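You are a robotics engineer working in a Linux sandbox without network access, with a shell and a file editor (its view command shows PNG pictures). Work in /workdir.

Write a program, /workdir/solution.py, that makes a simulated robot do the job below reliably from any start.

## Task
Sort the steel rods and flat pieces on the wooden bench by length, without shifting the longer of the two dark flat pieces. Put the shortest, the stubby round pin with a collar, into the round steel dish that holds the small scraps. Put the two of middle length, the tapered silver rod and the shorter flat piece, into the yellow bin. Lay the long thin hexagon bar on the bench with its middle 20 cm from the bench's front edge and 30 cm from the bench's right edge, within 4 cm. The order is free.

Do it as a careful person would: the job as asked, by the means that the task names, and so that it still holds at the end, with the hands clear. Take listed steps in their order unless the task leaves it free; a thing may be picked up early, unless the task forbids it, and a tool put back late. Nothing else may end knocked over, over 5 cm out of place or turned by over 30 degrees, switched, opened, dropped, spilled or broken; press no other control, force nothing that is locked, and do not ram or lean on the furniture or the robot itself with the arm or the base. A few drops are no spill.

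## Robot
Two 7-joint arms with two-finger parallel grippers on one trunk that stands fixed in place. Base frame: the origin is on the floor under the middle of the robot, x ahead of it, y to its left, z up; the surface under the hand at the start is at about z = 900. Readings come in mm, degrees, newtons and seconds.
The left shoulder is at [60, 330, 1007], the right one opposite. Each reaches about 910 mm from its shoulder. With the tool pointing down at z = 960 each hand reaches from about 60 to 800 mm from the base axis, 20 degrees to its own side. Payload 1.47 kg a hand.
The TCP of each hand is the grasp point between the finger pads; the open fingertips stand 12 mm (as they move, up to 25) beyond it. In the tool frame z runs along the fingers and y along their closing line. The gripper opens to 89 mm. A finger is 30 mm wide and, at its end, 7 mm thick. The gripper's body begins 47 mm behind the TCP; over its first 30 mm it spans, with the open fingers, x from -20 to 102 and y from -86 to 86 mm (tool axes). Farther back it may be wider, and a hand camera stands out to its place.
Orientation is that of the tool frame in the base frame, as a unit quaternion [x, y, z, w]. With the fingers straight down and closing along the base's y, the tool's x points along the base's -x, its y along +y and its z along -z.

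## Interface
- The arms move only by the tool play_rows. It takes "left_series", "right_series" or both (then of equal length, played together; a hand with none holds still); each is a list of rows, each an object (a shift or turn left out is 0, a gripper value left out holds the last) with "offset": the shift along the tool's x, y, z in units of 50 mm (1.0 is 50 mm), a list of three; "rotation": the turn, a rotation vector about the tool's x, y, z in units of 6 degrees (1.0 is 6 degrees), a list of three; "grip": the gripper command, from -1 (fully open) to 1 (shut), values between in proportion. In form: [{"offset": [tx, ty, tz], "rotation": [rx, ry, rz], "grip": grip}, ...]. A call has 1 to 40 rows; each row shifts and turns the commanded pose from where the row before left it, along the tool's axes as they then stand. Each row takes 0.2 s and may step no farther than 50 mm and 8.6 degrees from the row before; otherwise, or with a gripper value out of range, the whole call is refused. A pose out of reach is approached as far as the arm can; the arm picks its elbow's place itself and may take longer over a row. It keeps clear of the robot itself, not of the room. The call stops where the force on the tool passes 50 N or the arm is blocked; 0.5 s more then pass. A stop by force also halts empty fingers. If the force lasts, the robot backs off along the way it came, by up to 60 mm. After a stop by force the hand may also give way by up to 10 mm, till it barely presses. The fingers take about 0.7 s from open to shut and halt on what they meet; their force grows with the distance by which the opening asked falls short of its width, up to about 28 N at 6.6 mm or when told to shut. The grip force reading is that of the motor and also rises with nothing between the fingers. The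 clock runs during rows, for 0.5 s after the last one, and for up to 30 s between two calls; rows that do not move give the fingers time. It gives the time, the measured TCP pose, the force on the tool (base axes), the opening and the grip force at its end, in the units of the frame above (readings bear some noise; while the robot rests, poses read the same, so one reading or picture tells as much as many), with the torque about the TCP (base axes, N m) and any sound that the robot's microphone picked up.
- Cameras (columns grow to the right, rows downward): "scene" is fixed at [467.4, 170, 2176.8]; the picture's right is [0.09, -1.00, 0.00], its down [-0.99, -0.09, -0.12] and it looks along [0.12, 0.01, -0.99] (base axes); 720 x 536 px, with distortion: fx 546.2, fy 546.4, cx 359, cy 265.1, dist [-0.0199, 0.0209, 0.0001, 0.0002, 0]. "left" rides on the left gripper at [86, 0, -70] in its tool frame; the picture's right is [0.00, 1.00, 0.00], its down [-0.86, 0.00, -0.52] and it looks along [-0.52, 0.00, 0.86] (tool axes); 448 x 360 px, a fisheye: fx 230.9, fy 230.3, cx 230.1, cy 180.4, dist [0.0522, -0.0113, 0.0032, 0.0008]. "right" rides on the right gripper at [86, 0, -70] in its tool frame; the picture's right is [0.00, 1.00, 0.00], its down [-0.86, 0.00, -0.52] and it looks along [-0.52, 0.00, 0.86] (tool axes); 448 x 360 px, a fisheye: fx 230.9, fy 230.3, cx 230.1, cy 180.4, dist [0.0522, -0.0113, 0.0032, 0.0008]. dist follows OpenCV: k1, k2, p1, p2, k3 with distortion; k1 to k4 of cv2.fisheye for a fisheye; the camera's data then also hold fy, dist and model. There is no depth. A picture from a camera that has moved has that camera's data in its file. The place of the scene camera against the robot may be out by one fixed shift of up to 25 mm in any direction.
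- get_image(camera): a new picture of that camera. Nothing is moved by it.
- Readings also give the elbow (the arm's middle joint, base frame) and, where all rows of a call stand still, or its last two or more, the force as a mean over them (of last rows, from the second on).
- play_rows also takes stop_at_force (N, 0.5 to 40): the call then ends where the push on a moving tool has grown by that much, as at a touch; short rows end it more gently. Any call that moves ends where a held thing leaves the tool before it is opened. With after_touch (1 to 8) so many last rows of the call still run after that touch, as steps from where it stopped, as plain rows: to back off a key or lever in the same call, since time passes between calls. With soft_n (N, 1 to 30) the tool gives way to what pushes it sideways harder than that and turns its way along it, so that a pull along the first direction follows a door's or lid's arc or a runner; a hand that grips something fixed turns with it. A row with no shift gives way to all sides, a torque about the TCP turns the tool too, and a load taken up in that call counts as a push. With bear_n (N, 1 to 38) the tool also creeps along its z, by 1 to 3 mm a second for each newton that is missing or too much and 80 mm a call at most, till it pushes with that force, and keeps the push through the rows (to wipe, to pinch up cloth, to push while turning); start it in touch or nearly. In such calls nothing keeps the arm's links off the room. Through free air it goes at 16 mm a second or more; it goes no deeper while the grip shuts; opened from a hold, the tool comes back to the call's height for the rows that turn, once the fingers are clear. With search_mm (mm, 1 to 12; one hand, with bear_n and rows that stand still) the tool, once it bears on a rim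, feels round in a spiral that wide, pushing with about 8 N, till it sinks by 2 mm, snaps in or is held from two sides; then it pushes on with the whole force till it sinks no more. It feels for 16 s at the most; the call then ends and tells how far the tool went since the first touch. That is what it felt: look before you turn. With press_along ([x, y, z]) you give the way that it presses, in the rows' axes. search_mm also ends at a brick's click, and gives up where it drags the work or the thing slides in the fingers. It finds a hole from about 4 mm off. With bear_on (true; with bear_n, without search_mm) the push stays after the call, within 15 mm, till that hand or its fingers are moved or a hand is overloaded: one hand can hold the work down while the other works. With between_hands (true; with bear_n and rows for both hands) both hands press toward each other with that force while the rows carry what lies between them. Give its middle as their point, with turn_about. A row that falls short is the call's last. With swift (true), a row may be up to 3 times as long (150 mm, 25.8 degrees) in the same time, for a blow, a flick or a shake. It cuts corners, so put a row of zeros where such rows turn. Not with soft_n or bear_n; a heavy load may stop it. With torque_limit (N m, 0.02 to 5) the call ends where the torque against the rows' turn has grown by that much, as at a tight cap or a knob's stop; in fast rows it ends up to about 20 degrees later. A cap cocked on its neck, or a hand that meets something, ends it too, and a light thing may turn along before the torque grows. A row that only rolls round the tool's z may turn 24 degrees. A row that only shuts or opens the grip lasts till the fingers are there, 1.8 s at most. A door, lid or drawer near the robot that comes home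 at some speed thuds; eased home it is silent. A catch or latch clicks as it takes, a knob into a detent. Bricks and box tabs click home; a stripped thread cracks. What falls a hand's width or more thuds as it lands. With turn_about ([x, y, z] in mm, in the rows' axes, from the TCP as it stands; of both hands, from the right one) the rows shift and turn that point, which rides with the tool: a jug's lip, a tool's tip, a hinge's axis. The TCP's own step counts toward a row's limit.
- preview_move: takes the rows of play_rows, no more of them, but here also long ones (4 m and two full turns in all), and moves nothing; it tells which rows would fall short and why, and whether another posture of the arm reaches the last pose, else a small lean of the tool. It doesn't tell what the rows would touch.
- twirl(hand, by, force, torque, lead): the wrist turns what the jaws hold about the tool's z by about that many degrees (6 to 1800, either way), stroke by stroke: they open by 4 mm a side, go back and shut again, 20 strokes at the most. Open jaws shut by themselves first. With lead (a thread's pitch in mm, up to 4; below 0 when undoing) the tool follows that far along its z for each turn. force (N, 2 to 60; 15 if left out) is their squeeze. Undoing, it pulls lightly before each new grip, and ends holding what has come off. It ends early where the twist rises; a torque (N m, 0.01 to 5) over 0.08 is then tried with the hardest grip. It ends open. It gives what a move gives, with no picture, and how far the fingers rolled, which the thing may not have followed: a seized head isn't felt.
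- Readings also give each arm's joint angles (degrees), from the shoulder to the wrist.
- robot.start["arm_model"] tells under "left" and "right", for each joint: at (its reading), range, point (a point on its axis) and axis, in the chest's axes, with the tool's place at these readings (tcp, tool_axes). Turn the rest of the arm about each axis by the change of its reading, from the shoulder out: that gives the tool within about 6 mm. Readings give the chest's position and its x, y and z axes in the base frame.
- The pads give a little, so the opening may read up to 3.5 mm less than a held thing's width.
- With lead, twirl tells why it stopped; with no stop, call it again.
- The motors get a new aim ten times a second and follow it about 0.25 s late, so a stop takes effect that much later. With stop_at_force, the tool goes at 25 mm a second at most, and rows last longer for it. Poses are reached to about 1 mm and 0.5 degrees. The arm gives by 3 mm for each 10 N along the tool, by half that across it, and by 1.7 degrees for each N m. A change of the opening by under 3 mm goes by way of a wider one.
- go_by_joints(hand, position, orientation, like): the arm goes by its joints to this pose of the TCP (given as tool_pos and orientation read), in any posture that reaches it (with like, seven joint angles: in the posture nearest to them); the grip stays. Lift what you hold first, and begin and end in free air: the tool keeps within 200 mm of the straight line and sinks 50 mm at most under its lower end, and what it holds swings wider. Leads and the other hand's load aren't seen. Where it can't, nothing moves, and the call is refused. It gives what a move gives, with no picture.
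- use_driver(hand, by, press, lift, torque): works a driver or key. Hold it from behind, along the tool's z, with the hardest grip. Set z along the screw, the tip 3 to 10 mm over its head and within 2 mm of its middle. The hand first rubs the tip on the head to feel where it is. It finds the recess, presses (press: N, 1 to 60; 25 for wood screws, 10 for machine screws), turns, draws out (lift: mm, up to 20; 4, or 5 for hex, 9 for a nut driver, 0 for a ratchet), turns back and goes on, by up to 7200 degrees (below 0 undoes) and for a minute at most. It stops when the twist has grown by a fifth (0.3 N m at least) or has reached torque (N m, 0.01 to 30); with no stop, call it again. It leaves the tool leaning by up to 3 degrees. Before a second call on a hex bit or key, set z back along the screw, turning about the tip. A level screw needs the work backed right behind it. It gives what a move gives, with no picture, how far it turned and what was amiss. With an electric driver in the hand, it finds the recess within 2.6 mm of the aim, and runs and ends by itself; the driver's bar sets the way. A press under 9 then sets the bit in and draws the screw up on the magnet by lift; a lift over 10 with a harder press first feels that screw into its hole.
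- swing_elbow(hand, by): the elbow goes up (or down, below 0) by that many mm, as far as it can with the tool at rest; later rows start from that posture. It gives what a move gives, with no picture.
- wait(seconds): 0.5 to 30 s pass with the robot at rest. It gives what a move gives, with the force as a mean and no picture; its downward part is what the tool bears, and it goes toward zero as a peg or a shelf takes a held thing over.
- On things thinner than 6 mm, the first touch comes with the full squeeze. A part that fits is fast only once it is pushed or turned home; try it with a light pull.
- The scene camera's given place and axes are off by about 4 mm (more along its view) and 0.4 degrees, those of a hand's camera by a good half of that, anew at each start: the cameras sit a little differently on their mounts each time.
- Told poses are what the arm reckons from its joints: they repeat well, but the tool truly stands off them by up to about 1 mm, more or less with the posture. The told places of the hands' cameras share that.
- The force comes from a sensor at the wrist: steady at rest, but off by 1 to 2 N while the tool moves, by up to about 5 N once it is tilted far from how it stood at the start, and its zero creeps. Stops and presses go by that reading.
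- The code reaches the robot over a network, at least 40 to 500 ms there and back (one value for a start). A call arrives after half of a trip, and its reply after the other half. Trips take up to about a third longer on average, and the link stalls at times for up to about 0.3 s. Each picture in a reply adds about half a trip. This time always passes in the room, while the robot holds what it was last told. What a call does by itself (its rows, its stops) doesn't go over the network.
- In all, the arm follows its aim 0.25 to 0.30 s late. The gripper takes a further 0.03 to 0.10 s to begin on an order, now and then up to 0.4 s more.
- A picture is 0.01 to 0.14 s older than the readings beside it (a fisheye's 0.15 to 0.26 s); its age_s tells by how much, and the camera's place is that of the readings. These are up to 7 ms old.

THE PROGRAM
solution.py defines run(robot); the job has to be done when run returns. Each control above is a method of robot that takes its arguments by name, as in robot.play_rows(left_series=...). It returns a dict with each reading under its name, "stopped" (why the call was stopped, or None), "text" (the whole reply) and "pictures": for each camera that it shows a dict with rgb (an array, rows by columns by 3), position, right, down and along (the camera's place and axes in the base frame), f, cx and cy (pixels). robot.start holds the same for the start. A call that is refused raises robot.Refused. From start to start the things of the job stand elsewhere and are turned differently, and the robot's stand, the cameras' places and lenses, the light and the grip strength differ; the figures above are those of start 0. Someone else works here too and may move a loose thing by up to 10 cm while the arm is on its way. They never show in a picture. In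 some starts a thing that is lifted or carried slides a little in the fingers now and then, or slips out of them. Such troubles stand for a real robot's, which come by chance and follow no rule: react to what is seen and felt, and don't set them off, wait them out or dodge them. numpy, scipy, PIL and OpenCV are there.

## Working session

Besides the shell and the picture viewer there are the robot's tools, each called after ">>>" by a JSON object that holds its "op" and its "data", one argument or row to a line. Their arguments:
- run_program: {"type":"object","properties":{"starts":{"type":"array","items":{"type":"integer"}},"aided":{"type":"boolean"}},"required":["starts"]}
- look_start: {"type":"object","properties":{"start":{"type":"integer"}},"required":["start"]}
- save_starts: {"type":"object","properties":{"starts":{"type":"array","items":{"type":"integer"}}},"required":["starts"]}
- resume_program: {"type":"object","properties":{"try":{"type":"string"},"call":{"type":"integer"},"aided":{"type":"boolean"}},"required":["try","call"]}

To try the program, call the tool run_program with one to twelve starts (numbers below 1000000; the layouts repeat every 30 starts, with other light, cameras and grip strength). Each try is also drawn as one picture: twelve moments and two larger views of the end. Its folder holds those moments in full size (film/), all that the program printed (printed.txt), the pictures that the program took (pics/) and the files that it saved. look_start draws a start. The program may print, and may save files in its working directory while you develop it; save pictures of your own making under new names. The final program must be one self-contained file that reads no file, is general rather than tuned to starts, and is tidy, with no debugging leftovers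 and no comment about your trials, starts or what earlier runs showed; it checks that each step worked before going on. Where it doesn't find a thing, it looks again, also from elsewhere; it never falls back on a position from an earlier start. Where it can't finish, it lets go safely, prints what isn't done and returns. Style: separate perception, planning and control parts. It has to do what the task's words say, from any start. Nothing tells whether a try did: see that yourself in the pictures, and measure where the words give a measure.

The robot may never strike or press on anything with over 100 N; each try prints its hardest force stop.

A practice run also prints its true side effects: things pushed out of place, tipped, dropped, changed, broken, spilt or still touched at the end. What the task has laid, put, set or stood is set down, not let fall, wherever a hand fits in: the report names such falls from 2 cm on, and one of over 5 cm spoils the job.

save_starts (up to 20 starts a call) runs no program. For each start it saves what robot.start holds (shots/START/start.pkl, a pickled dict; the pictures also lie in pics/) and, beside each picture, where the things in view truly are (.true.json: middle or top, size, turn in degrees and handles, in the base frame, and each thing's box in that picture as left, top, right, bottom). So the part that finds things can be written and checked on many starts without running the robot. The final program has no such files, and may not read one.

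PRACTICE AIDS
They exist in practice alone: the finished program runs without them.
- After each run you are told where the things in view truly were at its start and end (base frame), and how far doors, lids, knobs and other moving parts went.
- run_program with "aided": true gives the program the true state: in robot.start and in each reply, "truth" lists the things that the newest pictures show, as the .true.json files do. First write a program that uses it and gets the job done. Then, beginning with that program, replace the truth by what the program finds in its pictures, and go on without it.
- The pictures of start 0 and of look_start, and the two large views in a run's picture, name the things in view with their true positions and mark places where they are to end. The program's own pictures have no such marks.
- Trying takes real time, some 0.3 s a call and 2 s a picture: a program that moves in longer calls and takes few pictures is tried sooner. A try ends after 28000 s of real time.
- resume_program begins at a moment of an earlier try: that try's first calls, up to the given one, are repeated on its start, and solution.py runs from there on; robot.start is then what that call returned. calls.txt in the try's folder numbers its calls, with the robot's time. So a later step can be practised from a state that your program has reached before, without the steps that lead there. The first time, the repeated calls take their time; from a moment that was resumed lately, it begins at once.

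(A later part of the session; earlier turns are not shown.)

```bash
cd /workdir; cat /tmp/src_v2/p1_perception.py
```

```text
# ======================================================================================
# Perception
# ======================================================================================

def loft(rings, sides, axis=2):
    """Corners of a body whose sections, at (place, radius), are regular polygons."""
    angles = np.linspace(0, 2 * np.pi, sides, endpoint=False)
    corners = [(r * np.sin(a), r * np.cos(a), place) for place, r in rings for a in angles]
    return np.roll(corners, axis - 2, axis=1)


def slab(xs, ys, zs):
    return np.array(list(product(xs, ys, zs)), float)


def hand_parts(opening):
    """Corners of the parts of a gripper that its camera sees, the two fingertips first."""
    tip, pad = fingertip(opening) - 2.3, opening / 2
    parts = [slab((-15, 15), (pad, pad + 7), (tip - 34, tip)),
             slab((-14, 14), (pad, pad + 11), (tip - 44, tip - 15)),
             np.vstack([slab((-14, 14), (pad + 2, pad + 16), (tip - 48, tip - 36)),
                        slab((-10, 10), (20, 54 + 0.41 * opening), (-55, -38 - 0.2 * opening))])]
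    return [part * (1, sign, 1) for part in parts for sign in (1, -1)] + [slab((-30, 21), (-50, 50), (-70, -47))]


def blur(image, sigma):
    return cv2.GaussianBlur(image, (0, 0), sigma)


def sample(image, pixels):
    """Values of an image at a list or a grid of pixel places."""
    places = pixels.reshape(len(pixels), -1, 2).astype(np.float32)
    return cv2.remap(image, places, None, cv2.INTER_LINEAR).reshape(pixels.shape[:-1] + image.shape[2:])


class Outline:
    """The visible form of a thing: convex parts, and points along their edges. The first part
    of a hollow thing hides nothing."""

    def __init__(self, *parts, spacing=4.0, hollow=False):
        self.parts, self.hollow = parts, hollow
        hulls = [ConvexHull(part) for part in parts]
        self.faces = [np.unique(hull.equations.round(5), axis=0) for hull in hulls[hollow:]]
        edges = []
        for hull in hulls:
            for face, neighbours in enumerate(hull.neighbors):
                for other in neighbours[neighbours > face]:
                    normals = hull.equations[[face, other], :3]
                    if normals[0] @ normals[1] < 0.9999:
                        a, b = hull.points[np.intersect1d(*hull.simplices[[face, other]])]
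                        count = int(np.linalg.norm(b - a) / spacing) + 1
                        edges += [(a + (i + 0.5) / count * (b - a), (b - a) / count, *normals)
                                  for i in range(count)]
        self.points, self.steps, self.left, self.right = np.swapaxes(edges, 0, 1)
        self.sharp = (self.left * self.right).sum(axis=1) < 0.7
        self.middle = (self.points.min(axis=0) + self.points.max(axis=0)) / 2
        self.radius = np.linalg.norm(self.points - self.middle, axis=1).max() + 2

    def hides(self, eye, points):
        """Which points lie behind or within the thing; all is given in its own frame."""
        hidden = np.zeros(len(points), bool)
        near_by = np.linalg.norm(np.cross(unit(points - eye), self.middle - eye), axis=1) < self.radius
        for faces in self.faces if near_by.any() else ():
            near = faces[:, :3] @ eye + faces[:, 3] + 0.2
            far = points[near_by] @ faces[:, :3].T + faces[:, 3] + 0.2
            crossing = near / (near - far + 1e-12)
            enter = np.where(near > 0, np.where(far > 0, 2.0, crossing), 0.0).max(axis=1)
            hidden[near_by] |= enter < np.where((near <= 0) & (far > 0), crossing, 1.0).min(axis=1)
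        return hidden

    def edges(self, eye):
        """Points, steps and weights of the edges that show from a place in the thing's own frame.
        A crease counts less than a silhouette."""
        left, right = ((unit(eye - self.points) * normals).sum(axis=1) for normals in (self.left, self.right))
        weights = np.where(left * right < 0, 1.0, self.sharp * np.clip(np.minimum(left, right), 0, 0.4))
        shown = np.flatnonzero(weights)
        if len(self.parts) > 1:
            shown = shown[~self.hides(eye, self.points[shown])]
        return self.points[shown], self.steps[shown], weights[shown]


OUTLINES = {
    PIN: Outline(loft([(0, 22), (8, 22), (12, 12.5)], 20), loft([(10, 12.5), (90, 12.5)], 20),
                 loft([(88, 18), (103, 18), (107, 11), (109, 2)], 20)),
    ROD: Outline(loft([(-90, 15.5), (-20, 15.5)], 6, axis=0), loft([(-21, 6.6), (90, 5.4)], 12, axis=0)),
    SHORT_FLAT: Outline(slab((-110, 110), (-14.6, 14.6), (-5, 5))),
    LONG_FLAT: Outline(slab((-150, 150), (-22.5, 22.5), (-4, 4))),
    HEX_BAR: Outline(loft([(-180, 11), (180, 11)], 6, axis=0)),
    DISH: Outline(loft([(0, 62), (DISH_RIM, 75)], 32), loft([(DISH_FLOOR - 1, 60), (DISH_FLOOR, 62)], 32),
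                  hollow=True),
    BIN: Outline(*(slab((-113, 115), (70 * side, 73 * side), (0, BIN_RIM)) for side in (1, -1)),
                 *(slab((112, 117), (62.5 * side, 72 * side), (1, BIN_RIM)) for side in (1, -1)),
                 slab((-113, -110), (-73, 73), (0, BIN_RIM)), slab((113, 117), (-72, 72), (0, 69)),
                 slab((-112, 115), (-72, 72), (0.5, 1.5)), spacing=6.0),
}

# How a thing may rest on the bench, and how it is then looked for from above: its pose before it
# is turned and shifted, the span of turns that differ, the heights at which groups of its parts
# show, the play of the fit (three shifts, three turns), and other poses that look much the same.
Posture = namedtuple("Posture", "rest span levels play variants")
LYING, STANDING = (20, 20, 6, 0, 4, 10), (20, 20, 0, 0, 0, 0)


def propped(half_length):
    """With either end resting on something."""
    return [shift(0.36 * half_length * Z) @ turn(Y, slope) for slope in (-21, 21)]


POSTURES = {
    BIN: [Posture(np.eye(4), 180, [(BIN_RIM, [0, 1])], (30, 30, 1, 0, 0, 15), [turn(Z, 180)])],
    LONG_FLAT: [Posture(shift(4 * Z), 180, [(8, [0])], (20, 20, 0, 0, 0, 10), [])],
    DISH: [Posture(np.eye(4), 1, [(DISH_RIM, [0]), (DISH_FLOOR, [1])], STANDING, [])],
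    HEX_BAR: [Posture(shift(9.5 * Z), 180, [(14, [0])], LYING, [])],
    SHORT_FLAT: [Posture(shift(5 * Z), 180, [(14, [0])], LYING, propped(110)),
                 Posture(FLAT_ON_EDGE, 180, [(30, [0])], LYING, [])],
    ROD: [Posture(shift(14 * Z), 360, [(14, [0]), (14, [1])], LYING, propped(90))],
    PIN: [Posture(np.eye(4), 1, [(103, [2]), (8, [0])], STANDING, []),
          Posture(PIN_LYING, 360, [(22, [0]), (22, [1]), (22, [2])], LYING, propped(60))],
}


class View:
    """A picture of a hand's camera, in the measures that set steel and yellow apart from wood."""

    def __init__(self, picture, side, tool, width):
        self.side, self.tool, self.width = side, tool, width
        self.eye = self.told_eye = np.array(picture["position"], float)
        self.axes = unit(np.array([picture[key] for key in ("right", "down", "along")], float))
        self.focal = np.array([picture["f"], picture["fy"]])
        self.centre = np.array([picture["cx"], picture["cy"]])
        self.lens = np.r_[picture["dist"][::-1], 1.0]
        rgb = picture["rgb"].astype(np.float32)
        red, green, blue = np.moveaxis(np.log(blur(rgb, 1.0) + 5), 2, 0)
        warmth = red - blue
        self.warmth = warmth - np.median(warmth[(warmth > 0.58) & (warmth < 1.0)])
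        light = np.log(blur(rgb[..., 1], 0.7) + 8)
        grey = np.where(self.warmth < -1.0, np.float32(-1), np.clip((-self.warmth - 0.06) / 0.18, 0, 1))
        yellow = np.clip((green - blue - 0.72) / 0.4, 0, 1)
        # Two measures in units of a clear edge, and how much the colour is that of the material;
        # below zero it is one that the material never shows.
        self.layers = {"steel": np.dstack([light / 0.3, np.minimum(self.warmth, 0.6) / 0.08, grey]),
                       "yellow": np.dstack([0 * light, yellow / 0.25, yellow])}
        self.open = np.ones(light.shape, np.float32)

    def pixels(self, points):
        seen = (points - self.eye) @ self.axes.T
        across = np.hypot(seen[..., 0], seen[..., 1]) + 1e-9
        angle = np.arctan2(across, seen[..., 2])
        stretch = angle * np.polyval(self.lens, np.minimum(angle, 1.6) ** 2) / across
        return self.centre + self.focal * seen[..., :2] * stretch[..., None]

    def without(self, solids, margin):
        """The open part of the picture, less some convex solids given by their corners."""
        mask = np.ones_like(self.open)
        for corners in solids:
            rays = unit(corners - self.eye)
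            middle = unit(rays.mean(axis=0))
            if middle @ self.axes[2] > 0:
                plane = (rays / np.maximum(rays @ middle, 0.05)[:, None]) @ self.axes[:2].T
                ring = corners[cv2.convexHull(plane.astype(np.float32), returnPoints=False)[:, 0]]
                border = np.linspace(ring, np.roll(ring, -1, axis=0), 12, axis=1).reshape(-1, 3)
                cv2.fillPoly(mask, [self.pixels(border).round().astype(np.int32)], 0.0)
        return self.open * cv2.erode(mask, np.ones((2 * margin + 1,) * 2))

    def adjust(self, error):
        """Take out the error of the camera's mount, and mask the hand and the picture's dark rim."""
        self.eye = self.told_eye - self.tool[:3, :3] @ error
        inner = np.zeros_like(self.open)
        cv2.circle(inner, np.round(self.centre).astype(int), round(1.08 * self.focal[0]), 1.0, -1)
        self.open = np.pad(inner[4:-4, 4:-4], 4)
        self.open = self.without([carry(self.tool, part) for part in hand_parts(self.width)], 3)


def middle_of(name, pose):
    return carry(pose, OUTLINES[name].middle[None])[0]


def posture_of(name, pose):
    return POSTURES[name][0 if upright(pose) else -1]


def pivot_of(name, pose):
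    """A level frame in the middle of a thing, with x along it."""
    return shift(middle_of(name, pose)) @ turn(Z, bearing(long_axis(name, pose)))


def layer_of(name):
    return "yellow" if name == BIN else "steel"


def nudge(amounts):
    """The pose of a small shift and turn, given as six numbers."""
    pose = shift(amounts[:3])
    pose[:3, :3] = Rotation.from_rotvec(amounts[3:], degrees=True).as_matrix()
    return pose


class Match:
    """The edges that a thing would show at a pose, and the contrast found across them."""

    STEP = 0.75     # pixels between the samples across an edge

    def __init__(self, outline, pose, views, others=(), layer="steel", reach=4.0):
        count = round(reach / self.STEP)
        across = np.arange(-count - 6, count + 7) * self.STEP
        self.pose, self.offsets, self.seen = pose, across[6:-6], []
        tones, lengths = [np.zeros((0, len(across), 3))], [[]]
        for view in views:
            if not sample(view.open, view.pixels(carry(pose, outline.points[::12]))).any():
                continue
            points, steps, weights = outline.edges(local(pose, view.eye))
            points, steps = carry(pose, points), steps @ pose[:3, :3].T
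            pixels = view.pixels(points)
            along = view.pixels(points + steps) - pixels
            normals = unit(along[:, ::-1] * (1, -1))
            shown = sample(view.open, pixels) > 0.5
            if layer == "yellow":       # a colour shows the silhouette only
                around = view.without([carry(pose, part) for part in outline.parts], 0)
                shown &= np.maximum(*(sample(around, pixels + side * normals) for side in (-1.5, 1.5))) > 0.5
            for other, where in others:
                shown[shown] = ~other.hides(local(where, view.eye), local(where, points[shown]))
            if shown.any():
                points, pixels, normals = points[shown], pixels[shown], normals[shown]
                tones.append(sample(view.layers[layer], pixels[:, None] + across[:, None] * normals[:, None]))
                lengths.append(weights[shown] * np.linalg.norm(along[shown], axis=1))
                self.seen.append((view, points, pixels, normals))
        tones, self.lengths = np.vstack(tones), np.concatenate(lengths)
        contrast = np.linalg.norm(tones[:, 4:, :2] - tones[:, :-4, :2], axis=2)
        peaked = (contrast / (ndimage.maximum_filter1d(contrast, 7, axis=1) + 1e-6))[:, 4:-4] ** 4
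        # The soft edge of a shadow has as much contrast just beside it.
        crisp = np.clip(contrast[:, 4:-4] - np.minimum(contrast[:, :-8], contrast[:, 8:]), 0, None) / 0.7
        plausible = np.minimum(tones[:, 8:-4, 2], tones[:, 4:-8, 2]) > -0.5
        self.evidence = plausible * peaked * crisp ** 2 / (1 + crisp ** 2)
        self.length = self.lengths.sum()
        in_place = self.evidence[:, np.abs(self.offsets) < 1.0].max(axis=1)
        self.support = in_place @ self.lengths / (self.length + 1e-6)

    def correction(self, pivot, play, done):
        """The small move about a pivot that lays the edges best on the contrast. Play is the
        usual size of each of its six parts, of which some is already done."""
        moves = np.array([pivot @ nudge(amounts) @ inverse(pivot) for amounts in 0.1 * np.eye(6)])
        rates = 10 * np.vstack([((view.pixels(carry(moves, points)) - pixels) * normals).sum(axis=2).T
                                for view, points, pixels, normals in self.seen])
        stiffness, amounts = 1 / (np.square(play) + 1e-6), np.zeros(6)
        for spread in np.geomspace(self.offsets[-1] / 2, 1.0, 8):
            likely = self.evidence * np.exp(-0.5 * ((self.offsets - (rates @ amounts)[:, None]) / spread) ** 2)
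            total = likely.sum(axis=1) + 1e-9
            weights = total / (total + 0.5) * self.lengths / (40 * spread)
            amounts = np.linalg.solve(rates.T @ (weights[:, None] * rates) + np.diag(stiffness),
                                      rates.T @ (weights * (likely @ self.offsets) / total) - stiffness * done)
        return amounts


def fit(outline, pose, pivot, play, views, others=(), layer="steel", reaches=(9, 5, 4)):
    """Move a pose, within its play about a pivot, until the outline lies on the edges seen."""
    held, done = inverse(pivot) @ pose, np.zeros(6)
    for reach in reaches:
        match = Match(outline, pivot @ nudge(done) @ held, views, others, layer, reach)
        if not match.seen:
            return match
        done += match.correction(pivot @ nudge(done), play, done)
    return Match(outline, pivot @ nudge(done) @ held, views, others, layer)


def edge_field(tones):
    """Edges of an image as vectors at twice their angle, so that their sense does not count."""
    dx, dy = (np.atleast_3d(cv2.Sobel(tones, cv2.CV_32F, *order) / 4) for order in ((1, 0), (0, 1)))
    field = np.dstack([(dx * dx - dy * dy).sum(axis=2), (2 * dx * dy).sum(axis=2)])
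    return field / (1 + np.linalg.norm(field, axis=2, keepdims=True))


class Chart:
    """Views laid onto level planes over a patch of the bench, to search it as from above."""

    CELL = 3.0

    def __init__(self, views, low, high):
        self.views = views
        xs, ys = (np.arange(a, b, self.CELL) for a, b in zip(low[:2], high[:2]))
        self.places = np.dstack([*np.meshgrid(xs, ys), np.full((len(ys), len(xs)), BENCH_Z)])

    def level(self, height, layer, masks):
        """Edge field and colour at a height, as the mean of the views, where their masks are open."""
        total = np.zeros(self.places.shape[:2] + (4,), np.float32)
        points = self.places + height * Z
        for view, mask in zip(self.views, masks):
            pixels = view.pixels(points)
            tones = sample(view.layers[layer], pixels)
            weights = unit(view.eye - points)[..., 2:] ** 3 * (sample(mask, pixels) > 0.5)[..., None]
            total += weights * np.dstack([edge_field(tones[..., :2]), tones[..., 2:].clip(0), np.ones_like(weights)])
        total[..., 2] -= 0.3 * total[..., 3]
        return total[..., :3] / (total[..., 3:] + 0.15)

    def stencil(self, corners, size):
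        """What the chart shows of a convex part: its edge field, and colour within but not around."""
        inside = np.zeros((3 * size, 3 * size), np.float32)
        outline = cv2.convexHull((corners[:, :2] * 3 / self.CELL + 3 * (size // 2) + 1).round().astype(np.int32))
        inside = cv2.resize(cv2.fillConvexPoly(inside, outline, 1.0), (size, size), interpolation=cv2.INTER_AREA)
        return np.dstack([edge_field(2 * blur(inside, 0.8)), 2 * (inside - blur(inside, 3.0))])

    def guesses(self, name, posture, masks, count):
        """The likeliest places and turns of a thing, as poses on the bench top."""
        outline = OUTLINES[name]
        levels = {height: self.level(height, layer_of(name), masks) for height, _ in posture.levels}
        size = 2 * int(np.linalg.norm(carry(posture.rest, outline.points)[:, :2], axis=1).max() / self.CELL + 8) + 1
        yaws, scores = np.arange(0, posture.span, 540 / outline.radius), []
        for yaw in yaws:
            stencils = dict.fromkeys(levels, 0)
            for height, chosen in posture.levels:
                corners = carry(turn(Z, yaw) @ posture.rest, np.vstack([outline.parts[i] for i in chosen]))
                stencils[height] = stencils[height] + self.stencil(corners, size)
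            scores.append(sum(cv2.matchTemplate(np.pad(levels[height], ((size // 2,) * 2,) * 2 + ((0, 0),)),
                                                stencils[height], cv2.TM_CCORR) for height in levels))
        scores = np.array(scores)
        peaks = np.argwhere(scores == ndimage.maximum_filter(scores, (7, 9, 9), mode="wrap"))
        peaks = peaks[np.argsort(-scores[tuple(peaks.T)])[:count]]
        return [shift(self.places[row, column]) @ turn(Z, yaws[i]) for i, row, column in peaks]


class Sight:
    """Keeps the layout up to date from the pictures of the hands' cameras."""

    FINGERTIPS = Outline(*hand_parts(FULL_OPENING)[:2], spacing=1.5)
    CHANCE = 0.40       # support that edges of other things may give
    FAMILIAR = 0.06     # support that is added for a thing where it last was
    SURE = 1.8          # least significance for a thing to count as seen
    CHANGED = 0.28      # gain in support from which a load counts as having moved in the fingers

    def __init__(self, layout):
        self.layout = layout
        self.mount_errors = {"left": [], "right": []}

    def view(self, picture, side, tool, width):
        """Prepare a picture. Where it shows the open fingers, they tell how its camera sits."""
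        view, errors = View(picture, side, tool, width), self.mount_errors[side]
        if width > FULL_OPENING - 1.5:
            match = fit(self.FINGERTIPS, tool, tool, (3, 3, 3, 0, 0, 0), [view], reaches=(12, 6, 4))
            errors.append(local(tool, match.pose[:3, 3]))
        self.adjust([view])
        return view

    def adjust(self, views):
        for view in views:
            view.adjust(np.median(self.mount_errors[view.side] or [np.zeros(3)], axis=0))

    def find_bench(self, views):
        """The front and the right edge are the innermost long lines on these sides."""
        def innermost(places, strengths):
            last = np.flatnonzero(strengths >= max(0.5 * strengths.max(), 0.25))
            return places[last[-1]] - 1.5 * Chart.CELL if len(last) else None

        chart = Chart(views, (60, -1000), (850, 600))
        lines = chart.level(0, "steel", [view.open for view in views])[..., 0]
        xs, ys = chart.places[0, :, 0], chart.places[:, 0, 1]
        front = innermost(xs[xs < 550], np.median(lines[ys > -500][:, xs < 550], axis=0))
        if front is None:
            return False
        along = (xs > front + 10) & (xs < front + 320)
        right = innermost(ys[ys < -480], -lines[ys < -480][:, along].mean(axis=1))
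        if right is not None:
            self.layout.corner = np.array([front, right, BENCH_Z])
        return right is not None

    def known(self, but=None):
        return [(OUTLINES[name], pose) for name, pose in self.layout.poses.items() if name != but]

    def merit(self, match):
        return (match.support - self.CHANCE) * match.length

    def possible(self, name, pose):
        """Whether a thing could be there: over the bench, and not within another one."""
        shape = SHAPES[name]
        core = carry(pose, (shape.skin() + np.roll(shape.skin(), 2, axis=0)) / 2)
        x, y, _ = middle_of(name, pose) - self.layout.corner
        overlaps = [SHAPES[other].distance(local(where, core)) < -1
                    for other, where in self.layout.poses.items() if other not in (name, BIN, DISH)]
        return 0 < x < BENCH_DEPTH and y > 0 and np.any(overlaps or [[False]], axis=0).mean() < 0.2

    def perches(self, name):
        """Poses in which a chart would not show a piece: in its container, or the rod along a flat piece."""
        known, postures = self.layout.poses, POSTURES[name]
        if name == PIN and DISH in known:
            floor = known[DISH] @ shift(DISH_FLOOR * Z)
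            yield from (floor @ shift((x, y, 0)) for x, y in product((-20, 0, 20), repeat=2))
            yield from (floor @ shift(5 * Z) @ turn(Z, yaw) @ postures[1].rest for yaw in range(0, 360, 20))
        if name in (SHORT_FLAT, ROD) and BIN in known:
            for (y, yaw), facing in product([(y, 0) for y in range(-48, 49, 16)] + [(0, -18), (0, 18)],
                                            range(0, postures[0].span, 180)):
                yield known[BIN] @ shift((0, y, BIN_FLOOR)) @ turn(Z, yaw + facing) @ postures[0].rest
        for flat in (SHORT_FLAT, LONG_FLAT) if name == ROD else ():
            for along, facing in product((-20, 0, 20), (0, 180)) if flat in known else ():
                yield known[flat] @ shift((along, 0, SHAPES[flat].high[2])) @ turn(Z, facing) @ postures[0].rest

    def note(self, name, pose):
        """Record where a thing is. A piece that is nearly flat on the ground, or sunk into it,
        lies flat on it."""
        posture, pivot = posture_of(name, pose), pivot_of(name, pose)
        ground = (*pivot[:2, 3], self.layout.ground(pivot[:3, 3]))
        flat = shift(ground) @ turn(Z, bearing(pivot[:3, 0])) @ posture.rest
        nearly = pose[2, 3] - flat[2, 3] < 5 and apart(flat, pose)[1] < 3
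        self.layout.poses[name] = flat if posture.play == LYING and nearly else pose

    def locate(self, name, chart):
        """Look for a thing on a chart and where it last was; note where it is, or forget it."""
        outline, others = OUTLINES[name], self.known(but=name)
        solids = [carry(pose, part) for other, pose in others if not other.hollow for part in other.parts]
        masks = [view.without(solids, 2) for view in chart.views]
        starts = [(place @ variant @ posture.rest, place, posture.play) for posture in POSTURES[name]
                  for rank, place in enumerate(chart.guesses(name, posture, masks, 8))
                  for variant in [np.eye(4)] + posture.variants * (rank < 4)]
        before = self.layout.poses.pop(name, None)
        starts += [(pose, pivot_of(name, pose), np.multiply(posture_of(name, pose).play, 0.5))
                   for pose in [*self.perches(name), before] if pose is not None]
        best, best_significance = None, self.SURE
        for pose, pivot, play in starts:
            reaches = (22, 9, 4) if name == BIN else (9, 5, 4)
            match = fit(outline, pose, pivot, play, chart.views, others, layer_of(name), reaches)
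            familiar = pose is before
            significance = (match.support + familiar * self.FAMILIAR - self.CHANCE) * np.sqrt(match.length)
            better = significance > best_significance and match.length > 150
            if better and (familiar or self.possible(name, match.pose)):
                best, best_significance = match.pose, significance
        if best is not None:
            self.note(name, best)

    def survey(self, views):
        """Find all things anew."""
        self.adjust(views)
        chart = Chart(views, self.layout.corner - 10, self.layout.corner + (BENCH_DEPTH - 8, BENCH_LENGTH, 0))
        for name in POSTURES:
            self.locate(name, chart)
        self.map_clutter(views)

    def in_place(self, view, name, load):
        """Whether the bin or the dish, partly hidden by the load, still stands where it did; if so,
        a close view tells its place more exactly."""
        before = self.layout.poses[name]
        others = self.known(but=name) + [(OUTLINES[load.name], view.tool @ load.hold)]
        match = fit(OUTLINES[name], before, pivot_of(name, before), (3, 3, 0, 0, 0, 1.5), [view], others,
                    layer_of(name), reaches=(12, 6, 4))
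        still = match.support > self.CHANCE and apart(match.pose, before)[0] < 9
        if still:
            self.layout.poses[name] = match.pose
        return still

    def confirm(self, view, name):
        """Whether a piece still is where it was rather than along or beside that place; if so,
        a close view tells its place more exactly."""
        before = self.layout.poses[name]
        pivot, found = pivot_of(name, before) if name == PIN else before, []
        offsets = [x * X for x in range(-98, 99, 14)] + [y * Y for y in (-30, -20, -10, -4, 4, 10, 20, 30)]
        for offset in offsets:
            start = pivot @ shift(offset)
            match = fit(OUTLINES[name], start @ inverse(pivot) @ before, start, (4, 5, 0.7, 0, 0.3, 3), [view],
                        self.known(but=name), reaches=(12, 6, 4))
            distance, angle = apart(match.pose, before)
            familiar = distance < 9 and angle < 4
            found.append((self.merit(match) + familiar * self.FAMILIAR * match.length - distance / 2, familiar, match))
        _, familiar, match = max(found, key=lambda entry: entry[0])
        still = familiar and match.support > self.CHANCE and match.length > 200
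        if still:
            self.layout.poses[name] = match.pose
        return still

    def in_hand(self, view, load):
        """How the load sits now. It counts as having slid along or swung between the pads only
        if that explains the picture much better."""
        name = load.name
        pads = shift((0, 0, 12.0 if name == PIN else load.hold[2, 3]))
        along = long_axis(name, load.hold) * (1, 0, 1)

        def tried(slide, swing, play):
            hold = pads @ turn(Y, swing) @ inverse(pads) @ shift(slide * along) @ load.hold
            return fit(OUTLINES[name], view.tool @ hold, view.tool @ pads, play, [view], reaches=(14, 6, 4))

        def plausibility(match):
            distance, angle = apart(match.pose, view.tool @ load.hold)
            return self.merit(match) - (1 if name == PIN else 4) * distance - 2 * angle

        slides, swings = (range(-36, 13, 6), range(-24, 25, 6)) if name == PIN else (range(-24, 25, 8), (-8, 0, 8))
        play = (3, 1, 3, 1, 3 if name == PIN else 1, 1)
        best = max((tried(slide, swing, play) for slide, swing in product(slides, swings)), key=plausibility)
        changed = plausibility(best) > 0 and best.support - tried(0, 0, (2, 1, 2, 1, 1, 1)).support > self.CHANGED
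        return load._replace(hold=inverse(view.tool) @ best.pose) if changed else load

    def map_clutter(self, views):
        """Whatever else stands on the bench fills the space where no view shows bare wood."""
        cell, origin = 10.0, self.layout.corner
        points = origin + cell * np.moveaxis(np.indices((66, 150, 27)), 0, -1)
        bare, strange = np.zeros((2, *points.shape[:3]), bool)
        solids = [carry(pose, part) for outline, pose in self.known() for part in outline.parts]
        for view in views:
            pixels = view.pixels(points)
            shown = sample(view.without(solids, 3), pixels) > 0.5
            wooden = np.abs(sample(blur(view.warmth, 1.5), pixels)) < 0.15
            bare |= shown & wooden
            strange |= shown & ~wooden
        filled = strange & ~bare
        off_the_wall = points[..., 0, 0] < origin[0] + BENCH_DEPTH - 30
        footprints = ndimage.binary_opening(filled[:, :, :3].all(axis=2) & off_the_wall, np.ones((3, 3)))
        filled &= ndimage.binary_dilation(footprints, iterations=2)[..., None] & (points[..., 2] < BENCH_Z + 155)
        distances = ndimage.distance_transform_edt(~filled) * cell - cell / 2 if filled.any() else None
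        self.layout.clutter = None if distances is None else (origin, cell, distances)
```

```bash
cd /workdir; cat /tmp/src_v2/p2_plan.py
```

```text
# ======================================================================================
# Planning
# ======================================================================================

WANTED_ROOM = np.array([8.0, 15.0, 20.0, 35.0, 8.0])    # by group of spheres
TRAVEL_ROOM, EDGE_ROOM, LIFT = 30.0, 100.0, 40.0
SIDES = {"left": 1, "right": -1}
GOALS = {PIN: DISH, SHORT_FLAT: BIN, ROD: BIN, HEX_BAR: None}
NUDGE_LEAN, NUDGE_BACK, NUDGE_OUT = 8.0, 7.0, 4.0

Load = namedtuple("Load", "name hold width")            # hold: the piece's pose in the tool frame
Grasp = namedtuple("Grasp", "hover tool opening load cost")
Placing = namedtuple("Placing", "path opening way_out cost")    # path: from hovering to resting
Route = namedtuple("Route", "out across joints into")   # straight out, across by the joints, straight in
Plan = namedtuple("Plan", "side grasp final cost")      # final: goal, not a stop on the way


def close(a, b):
    distance, angle = apart(a, b)
    return distance < 14 and angle < 7


def alike(name, a, b):
    """Whether two poses of a piece offer much the same grasps."""
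    return np.linalg.norm(a[:3, 3] - b[:3, 3]) < 60 and long_axis(name, a) @ long_axis(name, b) > 0.85


def edgeways(load):
    return load.width == EDGEWAYS.width


def detour(pose, near):
    if near is None or close(pose, near):
        return 0.0
    return 0.8 + apart(pose, near)[1] / 300


def rest_pose(side):
    return tool_pose((270, 560 * SIDES[side], 1220), 40 * SIDES[side], 10)


def survey_row(x, height, tilt, variant):
    """Tool poses that hold the cameras over a line along the bench, each turned halfway from
    ahead to outward. The variants stand a little apart."""
    dx, dy = ((0, 0), (-35, 50), (-15, -50))[variant % 3]
    row = []
    for side, y in (("left", 150), ("left", 460), ("right", -150), ("right", -450)):
        eye = np.array([x + dx, y + dy, BENCH_Z + height])
        heading = bearing(eye - 330 * SIDES[side] * Y) / 2
        row.append((side, tool_pose(eye, heading, tilt) @ shift(-CAMERA_MOUNT)))
    return row


class Arm:
    """Joint model of one arm. It works with the elbow up, the third joint at zero."""

    LINK_RADII = np.array([60, 60, 60, 62, 60, 52, 46, 44, 48, 48], float)

    def __init__(self, start, side):
        model = start["arm_model"][side]
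        chest = shift(start["chest position"])
        chest[:3, :3] = np.array(start["chest axes"]).T
        self.reference = np.array(model["at"])
        self.points = carry(chest, np.array(model["point"]))
        self.axes = unit(np.array(model["axis"]) @ chest[:3, :3].T)
        tool = shift(model["tcp"])
        tool[:3, :3] = Rotation.from_matrix(np.array(model["tool_axes"]).T).as_matrix()
        self.tool = chest @ tool
        self.shoulder = self.points[0]
        self.sense = np.sign(self.axes[0, 2])

    def chain(self, joints):
        """Tool poses, joint points and joint axes for rows of joint angles."""
        moved = np.tile(np.eye(4), (len(joints), 1, 1))
        points, axes = [], []
        for point, axis, angle in zip(self.points, self.axes, np.radians(joints - self.reference).T):
            points.append(moved[:, :3, :3] @ point + moved[:, :3, 3])
            axes.append(moved[:, :3, :3] @ axis)
            cross = np.cross(np.eye(3), axis)
            step = np.tile(np.eye(4), (len(joints), 1, 1))
            step[:, :3, :3] += (np.sin(angle)[:, None, None] * cross
                                + (1 - np.cos(angle))[:, None, None] * (cross @ cross))
            step[:, :3, 3] = point - step[:, :3, :3] @ point
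            moved = moved @ step
        return moved @ self.tool, np.stack(points, axis=1), np.stack(axes, axis=1)

    def solve(self, tools):
        """Joint angles for tool poses, and whether each is reached well within the limits."""
        azimuth = bearing(tools[:, :3, 3] - 245 * tools[:, :3, 2] - self.shoulder)
        joints = np.tile([0.0, 10, 0, 85, 0, 60, 0], (len(tools), 1))
        joints[:, 0] = self.sense * azimuth
        joints[:, 6] = -self.sense * wrapped(bearing(tools[:, :3, 1]) + 90 - azimuth)
        free, busy = [0, 1, 3, 4, 5, 6], np.arange(len(tools))
        for _ in range(25):
            reached, points, axes = self.chain(joints[busy])
            twist = Rotation.from_matrix(tools[busy, :3, :3] @ reached[:, :3, :3].transpose(0, 2, 1))
            error = np.hstack([tools[busy, :3, 3] - reached[:, :3, 3], 200 * twist.as_rotvec()])
            columns = np.dstack([np.cross(axes, reached[:, None, :3, 3] - points), 200 * axes])[:, free]
            step = np.linalg.solve(columns @ columns.transpose(0, 2, 1) + 9 * np.eye(6),
                                   columns @ error[..., None])[..., 0]
            step = np.degrees(step) / np.maximum(1, np.abs(step).max(axis=1, keepdims=True) / 0.4)
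            joints[np.ix_(busy, free)] += step
            busy = busy[np.linalg.norm(error, axis=1) > 0.1]
            if not len(busy):
                break
        joints[:, 6] = wrapped(joints[:, 6])
        good = np.all((joints > [-130, -100, -1, 36, -85, -15, -160])
                      & (joints < [130, 95, 1, 165, 85, 165, 160]), axis=1)
        good[busy] = False
        return joints, good

    def links(self, joints):
        """Centres of the spheres that cover the arm from the shoulder to the wrist."""
        tools, points, _ = self.chain(joints)
        shoulder, upper, elbow, wrist = (points[:, i] for i in (1, 2, 3, 4))
        behind = tools[:, :3, 3] - 235 * tools[:, :3, 2]
        centres = [shoulder + share * (upper - shoulder) for share in (0.3, 0.6, 0.9)]
        centres += [elbow + share * (wrist - elbow) for share in (0, 0.2, 0.4, 0.6, 0.8, 1)]
        return np.stack(centres + [(wrist + behind) / 2], axis=1)


class Planner:
    """Chooses grasps, placings and routes that keep the arms clear of the layout."""

    def __init__(self, arms, layout):
        self.arms, self.layout = arms, layout
        self.failed = []        # tool poses of grasps that did not work

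    # ---- clearance -------------------------------------------------------------------

    def room(self, side, tools, joints, opening, load=None, without=(), touching=False):
        """Clearance of each group of spheres at each pose; touching frees fingers and load
        from the bench top."""
        spheres = hand_spheres(opening)
        if load is not None:
            skin = carry(load.hold, SHAPES[load.name].skin())
            spheres = np.vstack([spheres, np.c_[skin, np.zeros(len(skin)), np.full(len(skin), LOAD)]])
            without = (load.name, *without)
        arm = self.arms[side]
        centres = np.hstack([carry(tools, spheres[:, :3]), arm.links(joints)])
        radii = np.r_[spheres[:, 3], arm.LINK_RADII]
        groups = np.r_[spheres[:, 4], np.full(len(arm.LINK_RADII), LINKS)]
        height = centres[..., 2] - BENCH_Z
        if touching:
            height[:, (groups == FINGERS) | (groups == LOAD)] = np.inf
        gaps = np.minimum(self.layout.distance(centres, without, horizon=100.0), height) - radii
        return np.stack([gaps[:, groups == group].min(axis=1, initial=99.0) for group in range(5)], axis=1)

    def rate(self, side, paths, opening, load=None, without=()):
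        """Cost of each of several equally long tool paths; infinite if it cannot be done."""
        paths = np.asarray(paths)
        count, length = paths.shape[:2]
        joints, good = self.arms[side].solve(paths.reshape(-1, 4, 4))
        joints = joints.reshape(count, length, 7)
        good = good.reshape(count, length).all(axis=1) & (np.ptp(joints[..., 6], axis=1) < 90)
        costs = np.full(count, np.inf)
        if good.any():
            joints = joints[good]
            room = self.room(side, paths[good].reshape(-1, 4, 4), joints.reshape(-1, 7),
                             opening, load, without, touching=True)
            room = room.reshape(-1, length, 5).min(axis=1)
            strain = np.stack([(55 - joints[..., 3]) / 19, (np.abs(joints[..., 4]) - 25) / 40,
                               (18 - joints[..., 5]) / 18, (np.abs(joints[..., 6]) - 135) / 25],
                              axis=-1).max(axis=1)
            cost = 4 * (np.clip(1 - room / WANTED_ROOM, 0, None) ** 2).sum(axis=1)
            cost += (np.clip(strain, 0, None) ** 2).sum(axis=1)
            costs[good] = np.where(room.min(axis=1) > 0, cost, np.inf)
        return costs

    # ---- viewpoints ------------------------------------------------------------------

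    def close_views(self, place):
        """Up to three clear tool poses, well apart, from which a camera sees a place closely."""
        options = []
        for side, arm in self.arms.items():
            outward = bearing(place - arm.shoulder)
            tools = [shift((*place[:2], BENCH_Z + height)) @ turn(Z, outward + swing) @ shift(-back * X)
                     @ tool_pose((0, 0, 0), 0, 23 + np.degrees(np.arctan2(back, height))) @ shift(-CAMERA_MOUNT)
                     for swing, back, height in product((0, -30, 30), (0, 80, 160, 240), (270, 330))]
            for tool, cost in zip(tools, self.rate(side, [[tool] for tool in tools], FULL_OPENING)):
                eye = carry(tool, CAMERA_MOUNT[None])[0]
                options.append((cost + np.linalg.norm(eye - place) / 200, side, tool, eye))
        chosen = []
        for cost, side, tool, eye in sorted(options, key=lambda option: option[0]):
            if cost < 3 and all(np.linalg.norm((eye - other)[:2]) > 70 for _, _, other in chosen):
                chosen.append((side, tool, eye))
        return [(side, tool) for side, tool, _ in chosen[:3]]

    # ---- grasps ----------------------------------------------------------------------

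    def standing_pin_grasps(self, side):
        """Round the shaft, under the head, or by the head itself, from any side."""
        foot = self.layout.poses[PIN][:3, 3]
        outward = bearing(foot - self.arms[side].shoulder)
        styles = [(tilt, (tilt - 65) / 2, height, 25.0, 0.0)
                  for tilt, height in product((40, 45, 50, 55, 60, 65), (43, 55))]
        styles += [(tilt, -5 * np.sin(np.radians(tilt)), 95 + 5 * np.cos(np.radians(tilt)), 36.0, 1.0)
                   for tilt in (0, 20, 35, 45, 55, 62)]
        for tilt, ahead, height, width, cost in styles:
            relative = tool_pose((ahead, 0, height), 0, tilt)
            for swing in (0, -12, 12, -25, 25, -40, 40, -55, 55) + (-90, 90) * (tilt == 0):
                tool = shift(foot) @ turn(Z, outward + swing) @ relative
                for hover in (tool @ shift(-80 * Z), shift(75 * Z) @ tool @ shift(-25 * Z)):
                    yield Grasp(hover, tool, 58.0, Load(PIN, inverse(relative), width),
                                cost + (swing / 60) ** 2)

    def styles(self, name):
        """Ways to take a lying piece: which way the camera faces, the tool's lean along the piece
        and across it, the offset from the centre of mass, and the cost."""
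        if name == PIN:
            leans = [(1, tilt, 0) for tilt in (-30, -38, -45)] + list(product((1, -1), (0, 38, 45, 52), (0,)))
            leans += product((1, -1), (-30, -15, 0, 15, 30, 45), (-24, -12, 12, 24))
            return [(flip, tilt, roll, flip * tilt / 6 - 1, 0.5 * (tilt != 0) + abs(roll) / 8)
                    for flip, tilt, roll in leans]
        styles = []
        offsets = {SHORT_FLAT: (13, -13), ROD: (0, -8), HEX_BAR: (0,)}[name]
        for flip, tilt, offset in product((1, -1), (0, 7, -7, 14, -14, 22, -22), offsets):
            out_of_view = name == SHORT_FLAT and flip * offset < 0      # the end under the camera
            awkward = 0.3 * (flip < 0) + 0.2 * (offset != 0) if name == ROD else 0.0
            styles.append((flip, tilt, 0, offset, (tilt / 22) ** 2 + 1.5 * out_of_view + awkward))
        return styles

    def lying_grasps(self, name):
        """From above and across the piece, with the fingers as deep round it as the ground allows."""
        pose = self.layout.poses[name]
        piece = EDGEWAYS if name == SHORT_FLAT and abs(pose[2, 1]) > 0.7 else PIECES[name]
        axis, centre = long_axis(name, pose), centre_of(name, pose)
        for (flip, tilt, roll, offset, cost), (gap, shallow) in product(self.styles(name), ((13, 0), (7, 0), (7, 5))):
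            if roll and (gap, shallow) != (7, 0):
                continue
            point = centre + offset * axis
            plumb = tool_pose(point, bearing(flip * axis)) @ turn(X, roll)
            tool = plumb @ turn(Y, tilt)
            tips = slab((-15, 15), np.multiply((-1, 1), piece.width / 2 + gap + 7), [fingertip(piece.width)])
            lowest = max(point[2] - piece.depth - abs(roll) / 8, self.layout.ground(centre) + 1.5) + shallow
            tool = tool @ shift((lowest - carry(tool, tips)[:, 2].min()) / tool[2, 2] * Z)
            yield Grasp(shift(-65 * plumb[:3, 2]) @ tool, tool, piece.width + 2 * gap,
                        Load(name, inverse(tool) @ pose, piece.width), cost + shallow / 2)

    def grasps(self, side, name, near=None):
        """The possible grasps of a piece where it lies, the best first; those that start near
        a given pose are favoured."""
        standing = name == PIN and upright(self.layout.poses[PIN])
        options = list(self.standing_pin_grasps(side) if standing else self.lying_grasps(name))
        rated = []
        for opening in {grasp.opening for grasp in options}:
            batch = [grasp for grasp in options if grasp.opening == opening]
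            paths = [[*line(grasp.hover, grasp.tool, 4), shift(LIFT * Z) @ grasp.tool] for grasp in batch]
            for grasp, cost in zip(batch, self.rate(side, paths, opening)):
                if np.isfinite(cost):
                    cost += detour(grasp.hover, near) + 1.5 * sum(close(grasp.tool, tool) for tool in self.failed)
                    rated.append(grasp._replace(cost=grasp.cost + cost))
        return sorted(rated, key=lambda grasp: grasp.cost)

    # ---- placings --------------------------------------------------------------------

    def bin_paths(self, load):
        """Poses of a piece on its way into the bin. The flat piece is nearly as long as the
        bin, so it goes in one end first and is levelled inside."""
        frame = self.layout.poses[BIN]
        other = ROD if load.name == SHORT_FLAT else SHORT_FLAT
        floor = BIN_FLOOR + self.layout.inside(other, BIN) * 2 * SHAPES[other].high[2]
        end, half = SHAPES[load.name].high[[0, 2]]
        for facing in (0, 180):
            if load.name == ROD:
                for along in (0, -8, 8):
                    heights = np.r_[np.linspace(BIN_RIM + 22, floor + 22, 4), floor] + half
                    yield [frame @ shift((along, 0, z)) @ turn(Z, facing) for z in heights], abs(along) / 40
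                continue
            for sense, slope in product((-1, 1), (20, 14)):
                foot = shift((-sense * end, 0, half)) @ turn(Z, facing)
                stages = [(BIN_RIM + 20, 15, slope), (BIN_RIM - 25, 14, slope), (floor + 55, 6, slope),
                          (floor + 16, 1.5, slope), (floor + 12, 1.5, slope / 2), (floor + 12, 2, 0), (floor, 2, 0)]
                path = []
                for z, gap, angle in stages:
                    gap += 2 * half * np.sin(np.radians(angle))
                    corner = shift((sense * (BIN_INNER_END - gap), 0, z)) @ turn(Y, sense * angle)
                    path.append(frame @ corner @ foot)
                yield path, 0.4 * (sense > 0) + 0.5 * (slope < 20)

    def standing_at(self, side, load, place, swing):
        """Pose of the held pin standing at a place, with the tool pointing outward."""
        fingers = load.hold[2, :3] + 0.01 * load.hold[0, :3]
        return shift(place) @ turn(Z, bearing(place - self.arms[side].shoulder) + swing - bearing(fingers))

    def lying_at(self, load, place, yaw):
        """Pose of the held piece lying at a place, with the tool over it. The flat piece, if it
        is held edgeways, is leaned over."""
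        if edgeways(load):
            return shift(place) @ turn(Z, yaw) @ FLAT_LEANING
        if load.name != PIN:
            return shift(place + SHAPES[load.name].high[2] * Z) @ turn(Z, yaw)
        return shift(place) @ turn(Z, yaw) @ PIN_LYING @ turn(Z, -bearing(load.hold[2, :3]))

    def dish_paths(self, side, load):
        """Poses of the pin, standing or lying, on its way into the dish: in low from the front,
        because of the shelf."""
        floor = self.layout.poses[DISH][:3, 3] + DISH_FLOOR * Z
        over = DISH_RIM - DISH_FLOOR + 10
        for swing in (0, -8, 8, -16, 16, -25, 25):
            outward = bearing(floor - self.arms[side].shoulder) + swing
            inward = -turn(Z, outward)[:3, 0]
            standing = self.standing_at(side, load, floor, swing)
            lying = self.lying_at(load, floor, outward + 180 * (load.hold[2, 2] < 0))
            for rest, inside in ((standing, [(15, 21), (0, 18)]), (lying, [(0, over), (0, 20)])):
                stages = [(115, over + 5), (75, over), (34, over), *inside, (0, 0)]
                yield [shift(back * inward + up * Z) @ rest for back, up in stages], (swing / 25) ** 2

    def nudges(self, side, load, resting):
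        """Tool poses and strokes, as far as they can be done: the pin, leaning a little, goes out
        from the middle of the dish and pushes scraps aside with the low edge of its collar."""
        foot = (resting @ load.hold)[:3, 3]
        lean_of_tool = np.hypot(resting[0, 2], resting[1, 2])
        nudges = []
        for ahead, aside in np.array([(1, 1), (-1, -1), (1, -1), (-1, 1)]) * NUDGE_LEAN / np.sqrt(2):
            tool = resting @ turn(Y, -ahead) @ turn(Z, aside / max(lean_of_tool, 0.4))
            pin = tool @ load.hold
            way = unit(pin[:3, 2] * (1, 1, 0))
            start = shift(foot - pin[:3, 3] - NUDGE_BACK * way + 3 * Z) @ tool
            nudges.append((start, (NUDGE_BACK + NUDGE_OUT) * way))
        paths = [[shift(16 * Z) @ start, shift(stroke) @ start] for start, stroke in nudges]
        costs = self.rate(side, paths, load.width, load)
        return [nudge for nudge, cost in zip(nudges, costs) if np.isfinite(cost)]

    def bench_paths(self, side, load, spots, near):
        """Poses of a piece that is set down on the bench top at one of the spots."""
        present = load.hold if near is None else near @ load.hold
        yaws = bearing(long_axis(load.name, present)) + np.arange(0, 360, 15 if len(spots) == 1 else 45)
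        for spot, cost in spots:
            rests = [self.lying_at(load, spot, yaw) for yaw in yaws]
            rests += [self.standing_at(side, load, spot, swing) for swing in (0, -25, 25) if load.name == PIN]
            for rest in rests:
                x, y, _ = (carry(rest, SHAPES[load.name].skin()) - self.layout.corner).T
                if x.min() > 10 and y.min() > 10:
                    yield [shift(z * Z) @ rest for z in (45, 12, 0)], cost + 0.3 * (x.min() < 40)

    def free_spots(self, load, near):
        """Open places of the bench top: right under the load, and where both arms reach."""
        grid = np.array([(x, y, BENCH_Z) for x in np.arange(self.layout.corner[0] + EDGE_ROOM, 720, 40)
                         for y in np.arange(-280, 330, 40)])
        room = self.layout.distance(grid + 10 * Z, without=(load.name,), horizon=150.0)
        reach = np.max([np.linalg.norm((grid - arm.shoulder)[:, :2], axis=1) for arm in self.arms.values()], axis=0)
        costs = (1 - room / 150) * 3 + np.clip(reach - 650, 0, None) / 60
        spots = []
        if near is not None:
            below = np.array([*middle_of(load.name, near @ load.hold)[:2], BENCH_Z])
            costs += np.linalg.norm(grid - below, axis=1) / 200
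            spots.append((below, 0.0))
        return spots + [(grid[i], costs[i]) for i in np.argsort(costs)[:24]]

    def ranked(self, side, load, options, near, without=()):
        """The tool paths that can carry a load along the given paths, with costs, the best first."""
        options = [(np.array(path) @ inverse(load.hold), cost) for path, cost in options]
        costs = self.rate(side, [path for path, _ in options], load.width, load, without) if options else []
        options = [(path, cost + more + detour(path[0], near))
                   for (path, cost), more in zip(options, costs) if np.isfinite(more)]
        return sorted(options, key=lambda option: option[1])

    def in_the_open(self, load, path, cost):
        """A placing with room round it: the fingers open wide and leave the way they fit."""
        if load.name == PIN or edgeways(load):
            opening, way = (58.0, 80) if upright(path[-1] @ load.hold) else (load.width + 14, 60)
            return Placing(path, opening, [path[-1] @ shift(-way * Z)], cost)
        return Placing(path, load.width + 20, [shift(65 * Z) @ path[-1]], cost)

    def placing(self, side, load, near=None):
        """The best way to put a held piece at its goal."""
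        if load.name == HEX_BAR:
            options = self.bench_paths(side, load, [(self.layout.bar_place(), 0.0)], near)
        else:
            options = self.dish_paths(side, load) if load.name == PIN else self.bin_paths(load)
        without = [name for name in PIECES if self.layout.inside(name, BIN)]
        for path, cost in self.ranked(side, load, options, near, without):
            if GOALS[load.name] == BIN:
                return Placing(path, load.width + 8, [shift((path[0, 2, 3] - path[-1, 2, 3]) * Z) @ path[-1]], cost)
            if load.name == PIN and upright(path[-1] @ load.hold):
                return Placing(path, 58.0, path[::-1], cost + 0.4 * (4 - len(self.nudges(side, load, path[-1]))))
            return self.in_the_open(load, path, cost)
        return None

    def stopover(self, side, load, near):
        """The best way to set a held piece down at a free spot, counting what it will cost to
        take it from there to its goal."""
        name, tried = load.name, []
        options = self.bench_paths(side, load, self.free_spots(load, near), near)
        for path, cost in self.ranked(side, load, options, near):
            pose = settled(name, path[-1] @ load.hold)
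            if any(alike(name, pose, other) for _, other, _ in tried):
                continue
            self.layout.poses[name] = pose
            onward = self.direct_plan(name, self.all_grasps(name, SIDES))
            del self.layout.poses[name]
            tried.append((cost + (50 if onward is None else onward.cost), pose, self.in_the_open(load, path, cost)))
            if len(tried) == 10 or onward is not None and onward.cost < 8:
                break
        return min(tried, key=lambda entry: entry[0])[2] if tried else None

    # ---- plans -----------------------------------------------------------------------

    def all_grasps(self, name, sides, near=None):
        return {side: self.grasps(side, name, near) for side in sides}

    def direct_plan(self, name, grasps):
        """The best hand and grasp to take a piece to its goal."""
        best = None
        for side in grasps if GOALS[name] in (None, *self.layout.poses) else ():
            placings = {}
            for grasp in grasps[side]:
                if best is not None and grasp.cost >= best.cost:
                    break
                key = grasp.load.hold.round(2).tobytes()
                if key not in placings:
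                    placings[key] = self.placing(side, grasp.load)
                if placings[key] and (best is None or grasp.cost + placings[key].cost < best.cost):
                    best = Plan(side, grasp, True, grasp.cost + placings[key].cost)
        return best

    def plan(self, name, sides=tuple(SIDES), near=None):
        """The best hand and grasp to take a piece to its goal, or else to a stopover."""
        grasps = self.all_grasps(name, sides, near)
        firsts = [Plan(side, found[0], False, found[0].cost) for side, found in grasps.items() if found]
        return self.direct_plan(name, grasps) or min(firsts, key=lambda plan: plan.cost, default=None)

    # ---- routes ----------------------------------------------------------------------

    def off_the_edge(self, side, tool, load):
        """The way of a load from near the front edge to farther over the bench, as far as it is clear."""
        wanted = self.layout.corner[0] + EDGE_ROOM - (tool @ load.hold)[0, 3]
        for step in np.arange(wanted, 10, -15):
            path = line(tool, shift(step * X) @ tool, 5)
            if self.rate(side, [path], load.width, load)[0] < 0.5:
                return path[-1:]
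        return []

    def exits(self, side, tool, opening, load):
        """Short straight ways up and inward from a pose: (length, room, poses, last joints)."""
        arm = self.arms[side]
        inward = unit((arm.shoulder - tool[:3, 3]) * (1, 1, 0))
        found = []
        for up, back in product((0, 35, 70, 120, 180), (0, 50, 130)):
            poses = line(tool, shift(up * Z + back * inward) @ tool, 6)
            if back and load is not None and poses[-1, 0, 3] < self.layout.corner[0] + 40:
                continue        # a load stays over the bench
            joints, good = arm.solve(poses)
            if good[1:].all() or up + back == 0:
                room = self.room(side, poses, joints, opening, load).min(axis=1)
                found.append((np.hypot(up, back), room, poses, joints[-1]))
        return found

    def route(self, side, start, wrist, goal, opening, load=None):
        """A clear route between two tool poses. The wrist angle tells which way round the hand
        may turn."""
        arm = self.arms[side]
        if not arm.solve(goal[None])[1][0]:
            return None
        outs, ins = (self.exits(side, end, opening, load) for end in (start, goal))
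        wanted = min(TRAVEL_ROOM, outs[0][1][0] - 2, ins[0][1][0] - 2)
        best, best_room = None, min(wanted, 4.0)
        for out, into in sorted(product(outs, ins), key=lambda pair: pair[0][0] + pair[1][0]):
            room = min(out[1].min(), into[1].min())
            if room <= best_room and room < wanted:
                continue
            first = out[3].copy()
            first[6] = wrist + wrapped(first[6] - wrist)
            count = int(np.abs(into[3] - first).max() / 3) + 4
            joints = np.linspace(first, into[3], count)
            poses = arm.chain(joints)[0]
            poses[0], poses[-1] = out[2][-1], into[2][-1]
            across = self.room(side, poses, joints, opening, load).min(axis=1)
            away = np.minimum(*(np.linalg.norm(poses[:, :3, 3] - end[:3, 3], axis=1) for end in (start, goal)))
            shortfall = np.minimum(wanted + away / 5, TRAVEL_ROOM) - across
            room = min(room, wanted - shortfall.max())
            route = Route(out[2], poses, joints, into[2][::-1])
            if room >= wanted:
                return route
            if room > best_room:
                best, best_room = route, room
        return best
```

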